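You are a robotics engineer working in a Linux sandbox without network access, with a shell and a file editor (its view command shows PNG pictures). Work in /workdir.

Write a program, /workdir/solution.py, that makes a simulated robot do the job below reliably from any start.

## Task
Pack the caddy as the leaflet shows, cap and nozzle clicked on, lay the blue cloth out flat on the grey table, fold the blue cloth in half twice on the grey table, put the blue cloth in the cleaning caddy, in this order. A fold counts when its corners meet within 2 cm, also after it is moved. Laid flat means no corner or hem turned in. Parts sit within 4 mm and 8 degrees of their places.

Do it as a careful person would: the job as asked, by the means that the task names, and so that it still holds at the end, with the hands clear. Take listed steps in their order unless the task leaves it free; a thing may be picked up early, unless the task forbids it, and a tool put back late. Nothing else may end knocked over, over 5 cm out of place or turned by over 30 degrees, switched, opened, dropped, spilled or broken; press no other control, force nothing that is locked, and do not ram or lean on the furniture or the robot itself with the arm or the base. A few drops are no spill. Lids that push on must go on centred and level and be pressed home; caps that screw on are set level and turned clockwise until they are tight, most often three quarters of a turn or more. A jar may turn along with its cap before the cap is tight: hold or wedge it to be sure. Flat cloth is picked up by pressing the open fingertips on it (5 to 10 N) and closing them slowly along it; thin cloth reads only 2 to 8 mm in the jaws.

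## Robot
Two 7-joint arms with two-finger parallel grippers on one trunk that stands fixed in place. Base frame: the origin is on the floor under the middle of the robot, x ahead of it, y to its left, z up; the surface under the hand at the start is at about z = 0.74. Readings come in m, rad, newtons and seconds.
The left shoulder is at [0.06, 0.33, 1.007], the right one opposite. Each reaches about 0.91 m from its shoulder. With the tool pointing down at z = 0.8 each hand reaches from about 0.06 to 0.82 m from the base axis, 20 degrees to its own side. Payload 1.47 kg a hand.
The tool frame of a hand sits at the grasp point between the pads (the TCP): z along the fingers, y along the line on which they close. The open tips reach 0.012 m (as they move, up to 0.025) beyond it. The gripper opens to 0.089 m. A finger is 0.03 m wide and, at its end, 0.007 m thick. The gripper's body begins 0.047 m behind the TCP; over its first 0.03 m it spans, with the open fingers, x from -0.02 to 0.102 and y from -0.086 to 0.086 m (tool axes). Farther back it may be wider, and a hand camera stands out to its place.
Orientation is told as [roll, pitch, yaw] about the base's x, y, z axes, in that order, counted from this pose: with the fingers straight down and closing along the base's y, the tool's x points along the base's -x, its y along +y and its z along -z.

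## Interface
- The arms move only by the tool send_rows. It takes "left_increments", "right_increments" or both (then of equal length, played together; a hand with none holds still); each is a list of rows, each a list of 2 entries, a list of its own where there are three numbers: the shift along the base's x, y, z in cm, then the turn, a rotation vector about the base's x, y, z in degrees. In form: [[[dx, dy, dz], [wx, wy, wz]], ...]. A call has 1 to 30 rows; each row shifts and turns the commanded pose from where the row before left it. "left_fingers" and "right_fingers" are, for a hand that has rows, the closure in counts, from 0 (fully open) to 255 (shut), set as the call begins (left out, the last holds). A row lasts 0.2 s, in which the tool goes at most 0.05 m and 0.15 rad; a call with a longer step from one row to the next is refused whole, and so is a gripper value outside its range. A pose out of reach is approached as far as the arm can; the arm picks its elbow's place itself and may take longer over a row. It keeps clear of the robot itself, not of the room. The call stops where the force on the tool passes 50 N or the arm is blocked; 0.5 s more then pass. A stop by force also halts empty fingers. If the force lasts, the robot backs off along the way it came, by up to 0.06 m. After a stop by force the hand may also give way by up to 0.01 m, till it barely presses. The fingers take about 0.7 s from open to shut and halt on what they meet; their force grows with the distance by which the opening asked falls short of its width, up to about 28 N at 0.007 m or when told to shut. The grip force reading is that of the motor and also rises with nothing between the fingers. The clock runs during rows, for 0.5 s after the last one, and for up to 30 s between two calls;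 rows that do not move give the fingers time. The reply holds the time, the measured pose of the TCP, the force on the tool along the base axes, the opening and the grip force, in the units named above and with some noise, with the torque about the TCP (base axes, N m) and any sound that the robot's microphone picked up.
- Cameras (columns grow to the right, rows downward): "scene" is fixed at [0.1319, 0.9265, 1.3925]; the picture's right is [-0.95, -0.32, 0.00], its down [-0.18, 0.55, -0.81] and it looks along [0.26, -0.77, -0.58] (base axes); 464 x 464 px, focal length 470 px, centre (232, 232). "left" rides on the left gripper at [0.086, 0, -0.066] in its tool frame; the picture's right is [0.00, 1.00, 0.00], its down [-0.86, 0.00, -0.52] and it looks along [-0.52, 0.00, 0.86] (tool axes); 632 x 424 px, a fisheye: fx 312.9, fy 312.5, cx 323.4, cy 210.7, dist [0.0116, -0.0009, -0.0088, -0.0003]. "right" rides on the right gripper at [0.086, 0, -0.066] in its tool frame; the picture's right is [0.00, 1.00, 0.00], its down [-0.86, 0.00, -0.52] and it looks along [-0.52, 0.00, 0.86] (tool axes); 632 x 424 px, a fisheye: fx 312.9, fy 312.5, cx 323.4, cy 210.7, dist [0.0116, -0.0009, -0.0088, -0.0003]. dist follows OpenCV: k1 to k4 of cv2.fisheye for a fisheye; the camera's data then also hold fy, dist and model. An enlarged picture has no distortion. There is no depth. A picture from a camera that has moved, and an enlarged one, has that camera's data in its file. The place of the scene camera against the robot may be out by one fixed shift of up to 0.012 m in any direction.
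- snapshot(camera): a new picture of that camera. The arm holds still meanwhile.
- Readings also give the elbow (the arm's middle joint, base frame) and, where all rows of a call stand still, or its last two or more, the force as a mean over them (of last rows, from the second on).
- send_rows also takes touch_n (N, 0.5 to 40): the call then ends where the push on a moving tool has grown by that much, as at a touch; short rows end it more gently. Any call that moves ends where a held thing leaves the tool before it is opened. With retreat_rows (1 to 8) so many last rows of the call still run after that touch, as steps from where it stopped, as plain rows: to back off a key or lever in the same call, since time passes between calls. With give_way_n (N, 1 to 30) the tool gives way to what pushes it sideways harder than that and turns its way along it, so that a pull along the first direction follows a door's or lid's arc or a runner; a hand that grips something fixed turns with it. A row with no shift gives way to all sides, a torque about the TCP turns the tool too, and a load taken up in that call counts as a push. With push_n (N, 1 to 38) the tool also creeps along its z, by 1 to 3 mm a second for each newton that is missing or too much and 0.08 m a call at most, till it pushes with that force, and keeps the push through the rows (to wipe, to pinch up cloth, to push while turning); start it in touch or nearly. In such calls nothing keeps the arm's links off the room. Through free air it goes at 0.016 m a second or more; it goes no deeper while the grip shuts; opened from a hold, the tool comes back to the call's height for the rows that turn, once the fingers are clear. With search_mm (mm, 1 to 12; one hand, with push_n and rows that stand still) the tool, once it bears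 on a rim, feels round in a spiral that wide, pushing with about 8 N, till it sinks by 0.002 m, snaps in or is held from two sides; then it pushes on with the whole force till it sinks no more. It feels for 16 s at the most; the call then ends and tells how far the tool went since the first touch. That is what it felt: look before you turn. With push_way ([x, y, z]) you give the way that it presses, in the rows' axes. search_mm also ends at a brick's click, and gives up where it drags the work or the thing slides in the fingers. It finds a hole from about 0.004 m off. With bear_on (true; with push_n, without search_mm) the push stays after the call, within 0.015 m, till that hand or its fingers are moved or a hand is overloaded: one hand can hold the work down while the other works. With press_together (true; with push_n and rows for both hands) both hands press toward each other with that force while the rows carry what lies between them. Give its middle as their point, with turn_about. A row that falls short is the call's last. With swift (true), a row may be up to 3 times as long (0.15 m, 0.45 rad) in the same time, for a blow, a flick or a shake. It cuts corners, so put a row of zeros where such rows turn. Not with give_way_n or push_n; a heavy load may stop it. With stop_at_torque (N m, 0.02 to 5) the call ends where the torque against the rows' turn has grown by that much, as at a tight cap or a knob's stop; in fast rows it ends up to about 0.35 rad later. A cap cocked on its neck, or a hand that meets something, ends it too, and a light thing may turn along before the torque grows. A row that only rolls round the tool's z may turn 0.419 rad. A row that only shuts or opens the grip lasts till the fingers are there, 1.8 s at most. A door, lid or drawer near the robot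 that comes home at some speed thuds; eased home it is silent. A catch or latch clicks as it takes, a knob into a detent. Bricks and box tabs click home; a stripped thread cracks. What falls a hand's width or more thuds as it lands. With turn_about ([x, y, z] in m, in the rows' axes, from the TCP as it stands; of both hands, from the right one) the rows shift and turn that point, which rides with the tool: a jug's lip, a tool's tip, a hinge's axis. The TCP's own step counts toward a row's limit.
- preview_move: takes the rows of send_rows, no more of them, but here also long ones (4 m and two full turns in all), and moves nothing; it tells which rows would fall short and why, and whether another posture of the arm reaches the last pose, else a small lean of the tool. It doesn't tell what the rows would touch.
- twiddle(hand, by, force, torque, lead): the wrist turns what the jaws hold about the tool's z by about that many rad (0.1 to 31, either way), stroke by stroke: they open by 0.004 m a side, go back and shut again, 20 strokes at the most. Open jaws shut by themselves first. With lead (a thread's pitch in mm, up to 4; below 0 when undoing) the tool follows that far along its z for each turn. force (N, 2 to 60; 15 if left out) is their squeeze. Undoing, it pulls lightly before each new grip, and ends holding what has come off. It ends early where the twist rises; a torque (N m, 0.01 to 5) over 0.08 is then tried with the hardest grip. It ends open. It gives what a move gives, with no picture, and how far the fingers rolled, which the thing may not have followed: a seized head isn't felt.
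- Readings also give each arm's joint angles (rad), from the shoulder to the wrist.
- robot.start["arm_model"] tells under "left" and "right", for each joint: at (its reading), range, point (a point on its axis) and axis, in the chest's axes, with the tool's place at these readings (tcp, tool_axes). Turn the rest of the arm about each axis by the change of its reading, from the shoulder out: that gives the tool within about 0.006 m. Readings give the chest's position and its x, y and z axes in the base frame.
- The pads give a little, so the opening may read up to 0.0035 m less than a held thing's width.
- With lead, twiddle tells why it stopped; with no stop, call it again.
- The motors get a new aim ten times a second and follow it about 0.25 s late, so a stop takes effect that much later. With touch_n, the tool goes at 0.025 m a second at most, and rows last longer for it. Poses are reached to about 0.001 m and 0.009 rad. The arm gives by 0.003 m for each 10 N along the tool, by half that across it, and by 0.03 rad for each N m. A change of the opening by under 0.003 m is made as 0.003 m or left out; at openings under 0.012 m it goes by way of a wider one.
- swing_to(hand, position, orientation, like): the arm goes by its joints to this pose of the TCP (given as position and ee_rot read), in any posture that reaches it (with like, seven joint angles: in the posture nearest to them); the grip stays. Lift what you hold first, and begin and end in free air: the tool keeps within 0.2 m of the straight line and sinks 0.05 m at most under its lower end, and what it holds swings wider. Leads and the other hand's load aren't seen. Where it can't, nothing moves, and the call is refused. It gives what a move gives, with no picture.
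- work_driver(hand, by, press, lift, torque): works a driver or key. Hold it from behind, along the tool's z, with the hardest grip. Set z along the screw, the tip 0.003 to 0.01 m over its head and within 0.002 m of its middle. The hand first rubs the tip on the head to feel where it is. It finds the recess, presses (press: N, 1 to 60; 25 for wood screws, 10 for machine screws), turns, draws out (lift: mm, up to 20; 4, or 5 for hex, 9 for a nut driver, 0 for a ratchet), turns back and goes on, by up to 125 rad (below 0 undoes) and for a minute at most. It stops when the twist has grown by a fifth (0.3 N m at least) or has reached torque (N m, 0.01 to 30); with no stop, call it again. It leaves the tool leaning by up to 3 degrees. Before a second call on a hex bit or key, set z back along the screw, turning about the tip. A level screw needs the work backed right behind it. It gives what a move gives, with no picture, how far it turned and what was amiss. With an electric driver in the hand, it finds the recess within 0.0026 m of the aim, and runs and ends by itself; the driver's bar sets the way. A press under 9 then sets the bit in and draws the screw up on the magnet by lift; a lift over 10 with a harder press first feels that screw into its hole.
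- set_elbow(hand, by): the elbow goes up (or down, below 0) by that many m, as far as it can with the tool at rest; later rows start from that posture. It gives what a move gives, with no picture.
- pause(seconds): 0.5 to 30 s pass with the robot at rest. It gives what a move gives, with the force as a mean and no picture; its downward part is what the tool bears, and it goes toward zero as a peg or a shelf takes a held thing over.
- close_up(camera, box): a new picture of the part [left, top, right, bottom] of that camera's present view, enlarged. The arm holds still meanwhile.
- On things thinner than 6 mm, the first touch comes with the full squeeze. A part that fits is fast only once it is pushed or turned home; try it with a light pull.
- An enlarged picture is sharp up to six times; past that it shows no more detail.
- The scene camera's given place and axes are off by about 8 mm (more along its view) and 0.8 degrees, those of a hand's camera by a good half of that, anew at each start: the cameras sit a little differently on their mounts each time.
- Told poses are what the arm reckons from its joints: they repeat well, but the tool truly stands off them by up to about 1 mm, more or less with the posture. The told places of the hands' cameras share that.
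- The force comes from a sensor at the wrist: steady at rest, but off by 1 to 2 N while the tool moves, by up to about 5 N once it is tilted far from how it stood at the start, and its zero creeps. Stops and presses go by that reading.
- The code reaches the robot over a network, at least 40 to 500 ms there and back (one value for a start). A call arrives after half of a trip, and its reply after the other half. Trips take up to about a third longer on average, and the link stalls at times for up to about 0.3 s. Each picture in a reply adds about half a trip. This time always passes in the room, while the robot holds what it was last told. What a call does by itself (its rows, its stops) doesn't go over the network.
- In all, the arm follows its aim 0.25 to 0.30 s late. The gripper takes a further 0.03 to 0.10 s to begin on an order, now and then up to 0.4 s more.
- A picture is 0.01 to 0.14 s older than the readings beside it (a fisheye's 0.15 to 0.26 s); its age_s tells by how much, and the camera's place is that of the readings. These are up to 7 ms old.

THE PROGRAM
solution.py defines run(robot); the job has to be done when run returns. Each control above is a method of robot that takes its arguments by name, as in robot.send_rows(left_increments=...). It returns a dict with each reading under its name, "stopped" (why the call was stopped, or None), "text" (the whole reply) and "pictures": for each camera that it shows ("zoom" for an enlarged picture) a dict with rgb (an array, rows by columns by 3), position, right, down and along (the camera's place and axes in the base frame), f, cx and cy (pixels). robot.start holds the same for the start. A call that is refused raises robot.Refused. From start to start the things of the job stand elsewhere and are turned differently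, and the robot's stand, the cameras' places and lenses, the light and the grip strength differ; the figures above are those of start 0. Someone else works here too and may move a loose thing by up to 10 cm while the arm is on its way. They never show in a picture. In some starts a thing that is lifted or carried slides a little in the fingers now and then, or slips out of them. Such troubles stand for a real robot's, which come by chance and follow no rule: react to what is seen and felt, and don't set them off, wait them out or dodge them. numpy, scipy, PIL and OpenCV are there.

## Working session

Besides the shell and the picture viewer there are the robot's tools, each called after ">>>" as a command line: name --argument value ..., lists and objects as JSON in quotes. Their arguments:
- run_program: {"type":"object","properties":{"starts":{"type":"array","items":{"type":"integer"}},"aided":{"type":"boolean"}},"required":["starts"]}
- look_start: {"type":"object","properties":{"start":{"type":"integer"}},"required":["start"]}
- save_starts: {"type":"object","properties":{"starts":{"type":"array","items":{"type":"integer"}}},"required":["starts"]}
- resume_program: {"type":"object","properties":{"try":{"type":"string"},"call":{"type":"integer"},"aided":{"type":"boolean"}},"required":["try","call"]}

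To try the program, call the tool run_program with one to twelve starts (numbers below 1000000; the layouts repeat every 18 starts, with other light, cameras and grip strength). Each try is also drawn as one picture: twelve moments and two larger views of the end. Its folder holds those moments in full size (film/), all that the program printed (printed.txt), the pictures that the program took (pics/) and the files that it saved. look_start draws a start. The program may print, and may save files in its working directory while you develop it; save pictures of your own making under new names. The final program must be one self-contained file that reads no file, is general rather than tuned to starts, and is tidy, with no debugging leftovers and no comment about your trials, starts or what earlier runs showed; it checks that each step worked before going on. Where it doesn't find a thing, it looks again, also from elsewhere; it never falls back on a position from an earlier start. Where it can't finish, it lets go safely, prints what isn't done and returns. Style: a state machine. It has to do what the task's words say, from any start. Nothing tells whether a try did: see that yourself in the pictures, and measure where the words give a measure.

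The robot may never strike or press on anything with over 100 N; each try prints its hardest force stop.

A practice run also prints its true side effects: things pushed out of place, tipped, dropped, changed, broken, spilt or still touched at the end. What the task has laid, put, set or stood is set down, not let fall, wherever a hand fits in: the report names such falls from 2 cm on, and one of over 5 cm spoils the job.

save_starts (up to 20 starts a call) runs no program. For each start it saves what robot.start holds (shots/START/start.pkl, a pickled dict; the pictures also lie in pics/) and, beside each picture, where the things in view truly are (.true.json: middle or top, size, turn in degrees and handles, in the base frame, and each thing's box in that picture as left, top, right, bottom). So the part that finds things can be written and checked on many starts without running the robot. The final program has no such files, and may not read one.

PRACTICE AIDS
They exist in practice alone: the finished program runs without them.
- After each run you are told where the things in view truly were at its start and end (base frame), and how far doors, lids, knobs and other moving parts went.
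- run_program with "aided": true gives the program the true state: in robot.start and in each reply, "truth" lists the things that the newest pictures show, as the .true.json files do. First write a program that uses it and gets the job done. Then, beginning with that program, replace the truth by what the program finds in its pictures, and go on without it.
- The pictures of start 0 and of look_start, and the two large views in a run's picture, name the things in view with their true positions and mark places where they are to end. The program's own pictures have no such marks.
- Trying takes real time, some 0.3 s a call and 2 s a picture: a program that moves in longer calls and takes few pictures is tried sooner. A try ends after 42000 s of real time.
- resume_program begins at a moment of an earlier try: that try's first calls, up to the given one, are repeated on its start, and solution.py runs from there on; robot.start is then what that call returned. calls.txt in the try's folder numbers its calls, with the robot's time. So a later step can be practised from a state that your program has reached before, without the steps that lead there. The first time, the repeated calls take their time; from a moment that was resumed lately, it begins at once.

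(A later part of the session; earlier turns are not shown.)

```bash
cd /workdir && wc -l src/* && cat mkp.sh && cat src/a_base.py
```

```text
   256 src/a_base.py
   247 src/a_old.py
   225 src/b_sight.py
   417 src/c_parts.py
    14 src/camx.py
   141 src/d_room.py
    40 src/dev.py
    51 src/dev2.py
   183 src/e_plan.py
   486 src/g_pack.py
    57 src/xlib.py
  2117 total
#!/bin/bash
cd /workdir; cat src/a_base.py src/b_*.py src/c_parts.py src/d_room.py src/e_*.py src/f_*.py src/g_*.py src/h_*.py src/dev.py src/dev2.py "$@" 2>/dev/null > solution.py; python3 -m py_compile solution.py
from collections import Counter
from dataclasses import dataclass, replace
from functools import cached_property
from itertools import product

import cv2
import numpy as np
from scipy.optimize import least_squares
from scipy.spatial.transform import Rotation

HANDS = ("left", "right")
UP = np.array([0.0, 0.0, 1.0])
TOOL_DOWN = np.diag([-1.0, 1.0, -1.0])
FULL_GAP = 0.0887
TABLE, BOARD_TOP, CADDY_TOP, HOLE_FLOOR = 0.74, 0.758, 0.769, 0.745
NEAR_EDGE, FAR_EDGE = 0.2, 0.78


# ---------------------------------------------------------------- geometry

def unit(v):
    v = np.asarray(v, float)
    return v / np.maximum(np.linalg.norm(v, axis=-1, keepdims=True), 1e-12)


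def turn(rotvec):
    return cv2.Rodrigues(np.asarray(rotvec, float))[0]


def rotvec(matrix):
    return Rotation.from_matrix(matrix).as_rotvec()


def angle(a, b):
    return float(np.arccos(np.clip(unit(a) @ unit(b), -1.0, 1.0)))


def heading(azimuth):
    return np.array([np.cos(azimuth), np.sin(azimuth), 0.0])


def azimuth_of(v):
    return float(np.arctan2(v[1], v[0]))


def at_height(point, z):
    return np.array([point[0], point[1], z])


def tool_axes(camera_side, lean=0.0):
    """Fingers down with the camera towards that azimuth; a positive lean lifts the camera."""
    x = heading(camera_side)
    return np.column_stack([x, np.cross(-UP, x), -UP]) @ turn([0.0, lean, 0.0])


def tip_length(gap):
    """How far the fingertips reach beyond the TCP at that opening."""
    return float(np.sqrt(0.055 ** 2 - (gap / 2 - 0.008) ** 2) - 0.0289)


def other(hand):
    return "left" if hand == "right" else "right"


# ---------------------------------------------------------------- the arms

class Arm:
    """Kinematics of one arm, from the model that the robot hands out; it works on many poses at once."""

    def __init__(self, start, hand):
        model = start["arm_model"][hand]
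        chest, axes = np.array(start["chest position"]), np.array(start["chest axes"])
        self.zero = np.array(model["at"])
        self.points = np.array(model["point"]) @ axes + chest
        self.axes = unit(np.array(model["axis"]) @ axes)
        self.skews = np.cross(np.eye(3), self.axes[:, None])
        self.tcp = np.array(model["tcp"]) @ axes + chest
        self.tool = Rotation.from_matrix((np.array(model["tool_axes"]) @ axes).T).as_matrix()
        self.shoulder = self.points[0]
        self.low, self.high = np.array(model["range"]).T
        self.low[[3, 5]], self.high[5] = (0.7, -1.2), 2.7

    def forward(self, q):
        R, t = np.tile(np.eye(3), (len(q), 1, 1)), np.zeros((len(q), 3))
        points, axes = np.empty((2, len(q), 7, 3))
        for i, skew in enumerate(self.skews):
            points[:, i], axes[:, i] = R @ self.points[i] + t, R @ self.axes[i]
            by = (q[:, i] - self.zero[i])[:, None, None]
            R = R @ (np.eye(3) + np.sin(by) * skew + (1 - np.cos(by)) * skew @ skew)
            t = points[:, i] - R @ self.points[i]
        return R @ self.tcp + t, R @ self.tool, points, axes

    def postures(self, p, R):
        """Joint angles for poses, with the elbow up and the wrist bent down; not a number where out of reach."""
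        away = p - 0.25 * R[..., 2] - self.shoulder
        q = np.tile([0.0, 0.0, 0.0, 1.9, 0.0, 1.24, 0.0], (len(p), 1))
        q[:, 0] = np.arctan2(away[:, 1], away[:, 0])
        _, tool, _, axes = self.forward(q)
        across = unit(R[..., 1] - R[:, 2:, 1] * (R[..., 2] - UP) / np.minimum(R[:, 2:, 2] - 1, -0.1))
        q[:, 6] = np.arctan2((np.cross(tool[..., 1], across) * axes[:, 6]).sum(1), (tool[..., 1] * across).sum(1))
        todo = np.flatnonzero(np.linalg.norm(away, axis=1) < 0.73)
        solved = np.zeros(len(p), bool)
        for _ in range(20):
            if not len(todo):
                break
            tcp, tool, points, axes = self.forward(q[todo])
            error = np.c_[p[todo] - tcp, 0.25 * rotvec(R[todo] @ tool.transpose(0, 2, 1)), -0.05 * q[todo, 2]]
            J = np.dstack([np.cross(axes, tcp[:, None] - points), 0.25 * axes, 0 * axes[..., :1]])
            J[:, 2, 6] = 0.05
            step = np.linalg.solve(J @ J.transpose(0, 2, 1) + 2e-4 * np.eye(7), J @ error[..., None])[..., 0]
            q[todo] += step * np.minimum(1.0, 0.6 / (np.abs(step).max(1, keepdims=True) + 1e-9))
            q[:, :6] = np.clip(q[:, :6], self.low[:6], self.high[:6])
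            solved[todo] = np.abs(error[:, :6]).max(1) < 5e-4
            todo = todo[~solved[todo]]
        q[:, 6] = (q[:, 6] + np.pi) % (2 * np.pi) - np.pi
        return np.where(solved[:, None], q, np.nan)

    def posture(self, p, R):
        return self.postures(np.array([p], float), np.array([R]))[0]

    def track(self, q, path):
        """The postures that the arm passes through on rows, where it always moves its joints as little as it can."""
        postures = [q]
        for (p, R), share in product(path, (0.5, 1.0)):
            tcp, tool, points, axes = (a[0] for a in self.forward(postures[-1][None]))
            J = np.c_[np.cross(axes, tcp - points), axes]
            error = share * np.r_[p - tcp, rotvec(R @ tool.T)]
            postures.append(postures[-1] + J @ np.linalg.solve(J.T @ J + 1e-4 * np.eye(6), error))
        return np.array(postures)

    def elbow(self, q):
        return self.forward(q[None])[2][0, 3]

    def slack(self, q):
        """Room left in the tightest joint, in rad; below zero where the pose can't be held."""
        return np.nan_to_num(np.minimum(q - self.low, self.high - q).min(-1), nan=-1.0)


class Body:
    """Moves the two arms and keeps the newest readings."""

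    STEP, TURN = 0.048, 0.145

    def __init__(self, robot):
        self.robot = robot
        self.reading = robot.start
        self.arms = {hand: Arm(robot.start, hand) for hand in HANDS}

    def call(self, name, **arguments):
        reply = getattr(self.robot, name)(**arguments)
        if "left_position" in reply:
            self.reading = reply
        return reply

    def pose(self, hand):
        R = Rotation.from_euler("xyz", self.reading[hand + "_ee_rot"]).as_matrix() @ TOOL_DOWN
        return np.array(self.reading[hand + "_position"]), R

    def at(self, hand):
        return np.array(self.reading[hand + "_position"])

    def joints(self, hand):
        return np.array(self.reading[hand + "_joint angles"])

    def gap(self, hand):
        return self.reading[hand + "_finger_gap"]

    def force(self, hand):
        return np.array(self.reading[hand + "_force"])

    def follow(self, paths, gaps=None, **options):
        """Plays lists of poses, a row each; gaps sets the jaws' openings as it begins."""
        count = max(len(path) for path in paths.values())
        rows = {}
        for hand, path in paths.items():
            poses = [self.pose(hand)] + list(path) + [path[-1]] * (count - len(path))
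            rows[hand] = [[(100 * (b[0] - a[0])).tolist(), np.degrees(rotvec(b[1] @ a[1].T)).tolist()]
                          for a, b in zip(poses, poses[1:])]
        for first in range(0, count, 30):
            arguments = {hand + "_increments": rows[hand][first:first + 30] for hand in rows}
            for hand, gap in (gaps or {}).items():
                arguments[hand + "_fingers"] = int(np.clip(round(255 * (1 - gap / FULL_GAP)), 0, 255))
            reply = self.call("send_rows", **arguments, **options)
            if reply["stopped"]:
                break
        return reply

    def line(self, start, end, count):
        swing = rotvec(end[1] @ start[1].T)
        return [(start[0] + s * (end[0] - start[0]), turn(s * swing) @ start[1])
                for s in np.arange(1, count + 1) / count]

    def rows_needed(self, start, end, step):
        return max(1, int(np.ceil(max(np.linalg.norm(end[0] - start[0]) / step,
                                      np.linalg.norm(rotvec(end[1] @ start[1].T)) / self.TURN))))

    def through(self, routes, step=STEP):
        """Rows along straight legs through the given poses, the hands keeping pace leg by leg."""
        paths = {hand: [] for hand in routes}
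        last = {hand: self.pose(hand) for hand in routes}
        for leg in range(max(len(route) for route in routes.values())):
            ends = {hand: route[min(leg, len(route) - 1)] for hand, route in routes.items()}
            ends = {hand: (np.asarray(p, float), last[hand][1] if R is None else R) for hand, (p, R) in ends.items()}
            count = max(self.rows_needed(last[hand], ends[hand], step) for hand in routes)
            for hand in routes:
                paths[hand] += self.line(last[hand], ends[hand], count)
            last = ends
        return paths

    def rows_along(self, hand, poses, step=STEP):
        """Rows at an even pace along a chain of poses, keeping its sharp corners."""
        poses = [self.pose(hand)] + poses
        path, kept = [], poses[0]
        for pose, after in zip(poses[1:], poses[2:] + [None]):
            straight = after is not None and angle(pose[0] - kept[0], after[0] - pose[0]) < 0.5
            if not (straight and self.rows_needed(kept, after, step) == 1) and not np.allclose(pose[0], kept[0], atol=1e-6):
                path, kept = path + self.line(kept, pose, self.rows_needed(kept, pose, step)), pose
        return path

    def move(self, hand, p, R=None, gap=None, step=STEP, **options):
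        return self.follow(self.through({hand: [(p, R)]}, step), None if gap is None else {hand: gap}, **options)

    def still(self, hands, rows, gaps=None, **options):
        return self.follow({hand: [self.pose(hand)] * rows for hand in hands}, gaps, **options)

    def way_round(self, hand, p, R, pieces=10):
        """Poses on the way to a pose that keep the joints off their stops."""
        arm, now = self.arms[hand], self.joints(hand)
        goal = arm.posture(p, R)
        if np.isnan(goal[0]):
            return self.line(self.pose(hand), (p, R), pieces)
        shares = np.arange(pieces + 1)[:, None] / pieces
        places, turns, _, _ = arm.forward(now + shares * (goal - now))
        places[:, 2] = self.at(hand)[2] + shares[:, 0] * (p[2] - self.at(hand)[2])
        return list(zip(places[1:-1], turns[1:-1])) + [(p, R)]

    def keeps_posture(self, hand, path):
        """Whether those rows leave the elbow up and the joints off their stops."""
        arm = self.arms[hand]
        passed, usual = arm.track(self.joints(hand), path), arm.posture(*path[-1])
        return np.isnan(usual[0]) or (np.abs(passed[4:, [0, 6]]).max(initial=0) < arm.high[0] - 0.02
                                      and arm.slack(passed[-1]) > min(0.15, arm.slack(usual) - 0.08)
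                                      and arm.elbow(passed[-1])[2] > arm.elbow(usual)[2] - 0.1)

    def swing(self, hand, p, R):
        """Goes by the joints into the usual posture for a pose, and tells whether the robot would."""
        like, orientation = self.arms[hand].posture(p, R), Rotation.from_matrix(R @ TOOL_DOWN).as_euler("xyz")
        try:
            return not np.isnan(like[0]) and not self.call("swing_to", hand=hand, position=np.asarray(p).tolist(),
                                                           orientation=orientation.tolist(), like=like.tolist())["stopped"]
        except self.robot.Refused:
            return False

    def is_at(self, hand, p, R, within=0.003):
        now, turned = self.pose(hand)
        return np.linalg.norm(now - p) < within and np.linalg.norm(rotvec(R @ turned.T)) < 12 * within
```

```bash
cd /workdir && cat src/b_*.py
```

```text
# ---------------------------------------------------------------- the cameras

class View:
    """A picture with the geometry of the camera that took it; the grey table reads 1 in each colour."""

    def __init__(self, picture, tool=None, mount=np.zeros(6), grey=np.ones(3), gap=FULL_GAP):
        self.rgb = cv2.GaussianBlur(np.float32(picture["rgb"]), (0, 0), 0.7) / np.float32(grey)
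        self.origin = np.array(picture["position"], float)
        self.axes = np.array([picture["right"], picture["down"], picture["along"]], float)
        self.centre = np.array([picture["cx"], picture["cy"]], float)
        self.focal = np.array([picture["f"], picture.get("fy", picture["f"])], float)
        self.fisheye = np.array(picture["dist"], float) if picture.get("model") == "fisheye" else None
        self.size = np.array(self.rgb.shape[1::-1])
        self.tool, self.gap = tool, gap
        if tool is not None:
            self.origin = self.origin + tool[1] @ mount[:3]
            self.axes = self.axes @ turn(tool[1] @ mount[3:]).T

    def bend(self, theta):
        return theta * np.polyval(np.r_[self.fisheye[::-1], 1.0], theta ** 2)

    def pixels(self, points):
        q = (np.asarray(points, float) - self.origin) @ self.axes.T
        if self.fisheye is None:
            flat = q[..., :2] / np.maximum(q[..., 2:], 1e-3)
        else:
            radius = np.maximum(np.linalg.norm(q[..., :2], axis=-1, keepdims=True), 1e-9)
            flat = q[..., :2] / radius * self.bend(np.minimum(np.arctan2(radius, q[..., 2:]), 1.45))
        return self.centre + self.focal * flat

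    def rays(self, pixels):
        flat = (np.asarray(pixels, float) - self.centre) / self.focal
        if self.fisheye is not None:
            radius = np.maximum(np.linalg.norm(flat, axis=-1, keepdims=True), 1e-9)
            theta = radius.copy()
            for _ in range(4):
                theta += radius - self.bend(theta)
            flat = flat / radius * np.tan(np.minimum(theta, 1.5))
        return unit(np.concatenate([flat, np.ones_like(flat[..., :1])], axis=-1) @ self.axes)

    def on_level(self, pixels, z):
        rays = self.rays(pixels)
        return self.origin + rays * ((z - self.origin[2]) / np.minimum(rays[..., 2:], -1e-3))

    def sample(self, image, points):
        """The image's values where the points appear; not a number outside the picture."""
        pixels = np.float32(self.pixels(points))
        grid = pixels.reshape(-1, pixels.shape[-2], 2)
        values = cv2.remap(np.float32(image), grid[..., 0], grid[..., 1], cv2.INTER_LINEAR,
                           borderMode=cv2.BORDER_CONSTANT, borderValue=[np.nan] * 4)
        return values.reshape(pixels.shape[:-1] + image.shape[2:])

    def grain(self, point):
        """The width of a pixel at that point."""
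        return float(np.linalg.norm(point - self.origin) / self.focal[0])

    @cached_property
    def hsv(self):
        return cv2.cvtColor(self.rgb, cv2.COLOR_RGB2HSV)

    def coloured(self, name):
        hue, saturation, value = cv2.split(self.hsv)
        metre = self.focal[0] / max(self.origin[2] - 0.8, 0.08)
        if name == "dark":
            around = cv2.morphologyEx(value, cv2.MORPH_CLOSE, np.ones((int(0.035 * metre),) * 2))
            limit = 0.52 * np.minimum(around, 1.15 * np.median(value[self.on_table | (value > 0.5)]))
            return (value < limit) & (saturation * value < 0.09) & self.on_table
        if name == "white":
            around = cv2.morphologyEx(value, cv2.MORPH_OPEN, np.ones((int(0.04 * metre),) * 2))
            warm = (hue > 15) & (hue < 65) & (saturation > 0.08) & (value > 0.6)
            return (saturation < 0.24) & (warm | (value > 1.2 * np.maximum(around, 0.85)))
        (low, high), (pale, strong) = COLOURS[name]
        return ((hue - low) % 360 < high - low) & (saturation > pale) & (saturation < strong) & (value > 0.15)

    @cached_property
    def on_table(self):
        """Where the picture looks at the part of the table that the job is done on."""
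        coarse = np.dstack(np.meshgrid(*(np.arange(1.5, length, 4) for length in self.size)))
        x, y, _ = cv2.split(cv2.resize(np.float32(self.on_level(coarse, TABLE)), tuple(self.size)))
        return (x > NEAR_EDGE + 0.002) & (x < FAR_EDGE) & (np.abs(y) < 0.72)

    @cached_property
    def fingers(self):
        """Where the hand's own fingers and body stand in the picture."""
        mask = np.zeros(self.rgb.shape[:2], np.uint8)
        if self.tool is None:
            return mask > 0
        tip, inner = tip_length(self.gap), self.gap / 2
        boxes = [((inner, inner + 0.009), (tip - 0.042, tip)), ((inner, inner + 0.036), (tip - 0.075, tip - 0.04))]
        for side, (ys, zs) in product((-1, 1), boxes):
            corners = np.array(list(product((-0.016, 0.016), side * np.array(ys), zs)))
            pixels = self.pixels(self.tool[0] + corners @ self.tool[1].T)
            cv2.fillConvexPoly(mask, cv2.convexHull(np.int32(np.clip(pixels, -5000, 5000))), 1)
        return mask > 0


COLOURS = {"green": ((105, 158), (0.17, 1.1)), "red": ((-12, 14), (0.5, 1.1)), "blue": ((203, 235), (0.3, 1.1)),
           "tan": ((27, 46), (0.2, 0.44)), "wood": ((22, 64), (0.3, 0.75)), "yellow": ((37, 52), (0.72, 1.1))}


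def table_grey(view):
    """The colour that the bare table has in a picture taken from above it."""
    rgb = view.rgb[40:260, 120:-120].reshape(-1, 3)
    plain = rgb[(rgb.min(1) > 0.74 * rgb.max(1)) & (rgb.max(1) > 60)]
    chroma = plain / plain.sum(1, keepdims=True)
    off = np.linalg.norm(chroma - np.median(chroma, 0), axis=1)
    return np.median(plain[off <= np.median(off)], 0)


def across_view(view, points, tangents, outward):
    """Normals of edges as the camera sees them, to the side of outward."""
    normals = unit(np.cross(tangents, points - view.origin))
    return normals * np.sign((normals * outward).sum(-1, keepdims=True))


def edge_offsets(view, image, points, normals, reach):
    """How far along each normal the image falls most steeply, and by how much over three pixels."""
    grain = view.grain(points.mean(0))
    count = int(np.clip(2 * reach / grain, 8, 60))
    steps = np.linspace(-reach, reach, count + 1)
    probes = points[:, None] + steps[:, None] * normals[:, None]
    half = max(1.5 * grain, reach / count) * normals[:, None]
    fall = np.nan_to_num(view.sample(image, probes - half) - view.sample(image, probes + half))
    best = (fall * (1 - 0.4 * (steps / reach) ** 2)).argmax(1)
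    rows, inner = np.arange(len(points)), np.clip(best, 1, count - 1)
    before, peak, after = fall[rows, inner - 1], fall[rows, inner], fall[rows, inner + 1]
    fine = np.clip((before - after) / np.minimum(2 * (before - 2 * peak + after), -1e-6), -1, 1)
    return steps[inner] + fine * (steps[1] - steps[0]), np.where(best == inner, peak, 0.0)


def edge_equations(view, image, points, normals, pivot, reach, contrast=0.06):
    """Linear equations for the shift and turn that take a model's edges onto the picture's."""
    offsets, fall = edge_offsets(view, image, points, normals, reach)
    rays = unit(points + offsets[:, None] * normals - view.origin)
    planes = unit(normals - (normals * rays).sum(1, keepdims=True) * rays)
    rows = np.c_[planes, np.cross(points - pivot, planes)]
    return rows, ((view.origin - points) * planes).sum(1), np.clip(fall / contrast - 1, 0, 1)


def robust_solution(rows, misses, trust, scale, prior_rows, prior_misses):
    """Least squares that sets far misses aside; the priors are in units of their own spread."""
    step = np.zeros(rows.shape[1])
    for width in (4, 2, 1, 1, 1):
        weights = trust / (1 + ((misses - rows @ step) / (width * scale)) ** 2) ** 2 / (3 * scale) ** 2
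        step = np.linalg.solve(rows.T @ (weights[:, None] * rows) + prior_rows.T @ prior_rows,
                               rows.T @ (weights * misses) + prior_rows.T @ prior_misses)
    return step, float((trust * (np.abs(misses - rows @ step) < 2 * scale)).mean())


def finger_edges():
    """Points on the open fingers' outline in the tool frame, with the edges' directions and outsides."""
    edges = [((15, 51.7, -3), (15, 51.7, 8), (0, 1, 0)), ((15, 52.8, -26), (15, 52.8, -8), (0, 1, 0)),
             ((15, 47, 11.1), (15, 50.2, 11.1), (0, 0, 1)), ((-11, 44.35, 11.7), (9, 44.35, 11.7), (0, 0, 1)),
             ((-15.1, 44.35, -18), (-15.1, 44.35, 7), (-1, 0, 0))]
    rows = np.concatenate([np.c_[np.linspace(a, b, 10) / 1000, [np.subtract(b, a)] * 10, [n] * 10]
                           for a, b, n in edges])
    return np.split(np.r_[rows, rows * np.tile([1, -1, 1], 3)], 3, axis=1)


def rough_mount(view):
    """The camera's shift on its mount, from where the dark fingers stand in a whole picture."""
    p, R = view.tool
    points, tangents, outward = (a[::2] @ R.T for a in finger_edges())
    band = 0.0012 * across_view(view, p + points, tangents, outward)
    light = np.minimum(view.rgb.max(2), 0.6)
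    shifts = np.array(list(product(np.arange(-0.018, 0.0181, 0.0015), repeat=3)))
    places = p + points - (shifts @ R.T)[:, None]
    contrast = np.nan_to_num(view.sample(light, places + band) - view.sample(light, places - band))
    return np.r_[shifts[np.minimum(contrast, 0.25).sum(1).argmax()], np.zeros(3)]


def fine_mount(pictures, tool, mount, grey):
    """The camera's shift and turn on its mount, from enlarged pictures of the open fingers."""
    p, R = tool
    points, tangents, outward = (a @ R.T for a in finger_edges())
    spread, blur, met = np.r_[[0.02] * 3, [0.007] * 3, 0.0001], 0.0, 0.0
    for reach in (0.003, 0.002, 0.001, 0.0006, 0.0005):
        parts = []
        for picture in pictures:
            view = View(picture, tool, mount, grey)
            normals = across_view(view, p + points, tangents, outward)
            parts.append(edge_equations(view, -view.rgb.max(2), p + points, normals, view.origin, reach))
        rows, misses, trust = (np.concatenate(column) for column in zip(*parts))
        rows = np.c_[-rows[:, :3] @ R, -rows[:, 3:] @ R, np.ones(len(rows))]
        step, met = robust_solution(rows, misses - blur, trust, reach / 8, np.diag(1 / spread),
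                                    -np.r_[mount, blur] / spread)
        mount, blur = mount + step[:6], blur + step[6]
    return mount, met * len(pictures)


class Cameras:
    """The two hand cameras, with what has been learnt about how they sit and what colour they give."""

    def __init__(self, body):
        self.body, self.mounts, self.greys, self.lenses = body, {}, {}, {}

    def calibrate(self, hand):
        """Needs open fingers over the table; gives the whole view that it began with."""
        picture, tool = self.picture(hand), self.body.pose(hand)
        grey = table_grey(View(picture))
        mount = rough_mount(View(picture, tool, grey=grey))
        self.lenses[hand] = View(picture, tool, mount, grey)
        fingers = np.split(tool[0] + finger_edges()[0] @ tool[1].T, 2)
        mount, met = fine_mount([self.picture(hand, finger, 0.004) for finger in fingers], tool, mount, grey)
        self.mounts[hand], self.greys[hand], self.lenses[hand] = mount, grey, View(picture, tool, mount, grey)
        return self.lenses[hand], met

    def picture(self, hand, points=None, margin=0.0):
        """The whole picture, or an enlarged one of those points with a margin round them."""
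        if points is not None:
            lens, (p, R) = self.lenses[hand], self.body.pose(hand)
            points = lens.tool[0] + (np.reshape(points, (-1, 3)) - p) @ R @ lens.tool[1].T
            pixels = np.clip(lens.pixels(points), 0, lens.size)
            half = max(np.ptp(pixels, axis=0).max() / 2 + margin / lens.grain(points.mean(0)), 45)
            if half < lens.size[1] / 2:
                middle = np.clip((pixels.min(0) + pixels.max(0)) / 2, half, lens.size - half)
                box = [int(edge) for edge in np.r_[middle - half, middle - half] + [0, 0, int(2 * half), int(2 * half)]]
                return self.body.call("close_up", camera=hand, box=box)["pictures"]["zoom"]
        return self.body.call("snapshot", camera=hand)["pictures"][hand]

    def look(self, hand, points=None, margin=0.02):
        return View(self.picture(hand, points, margin), self.body.pose(hand), self.mounts[hand], self.greys[hand],
                    self.body.gap(hand))
```

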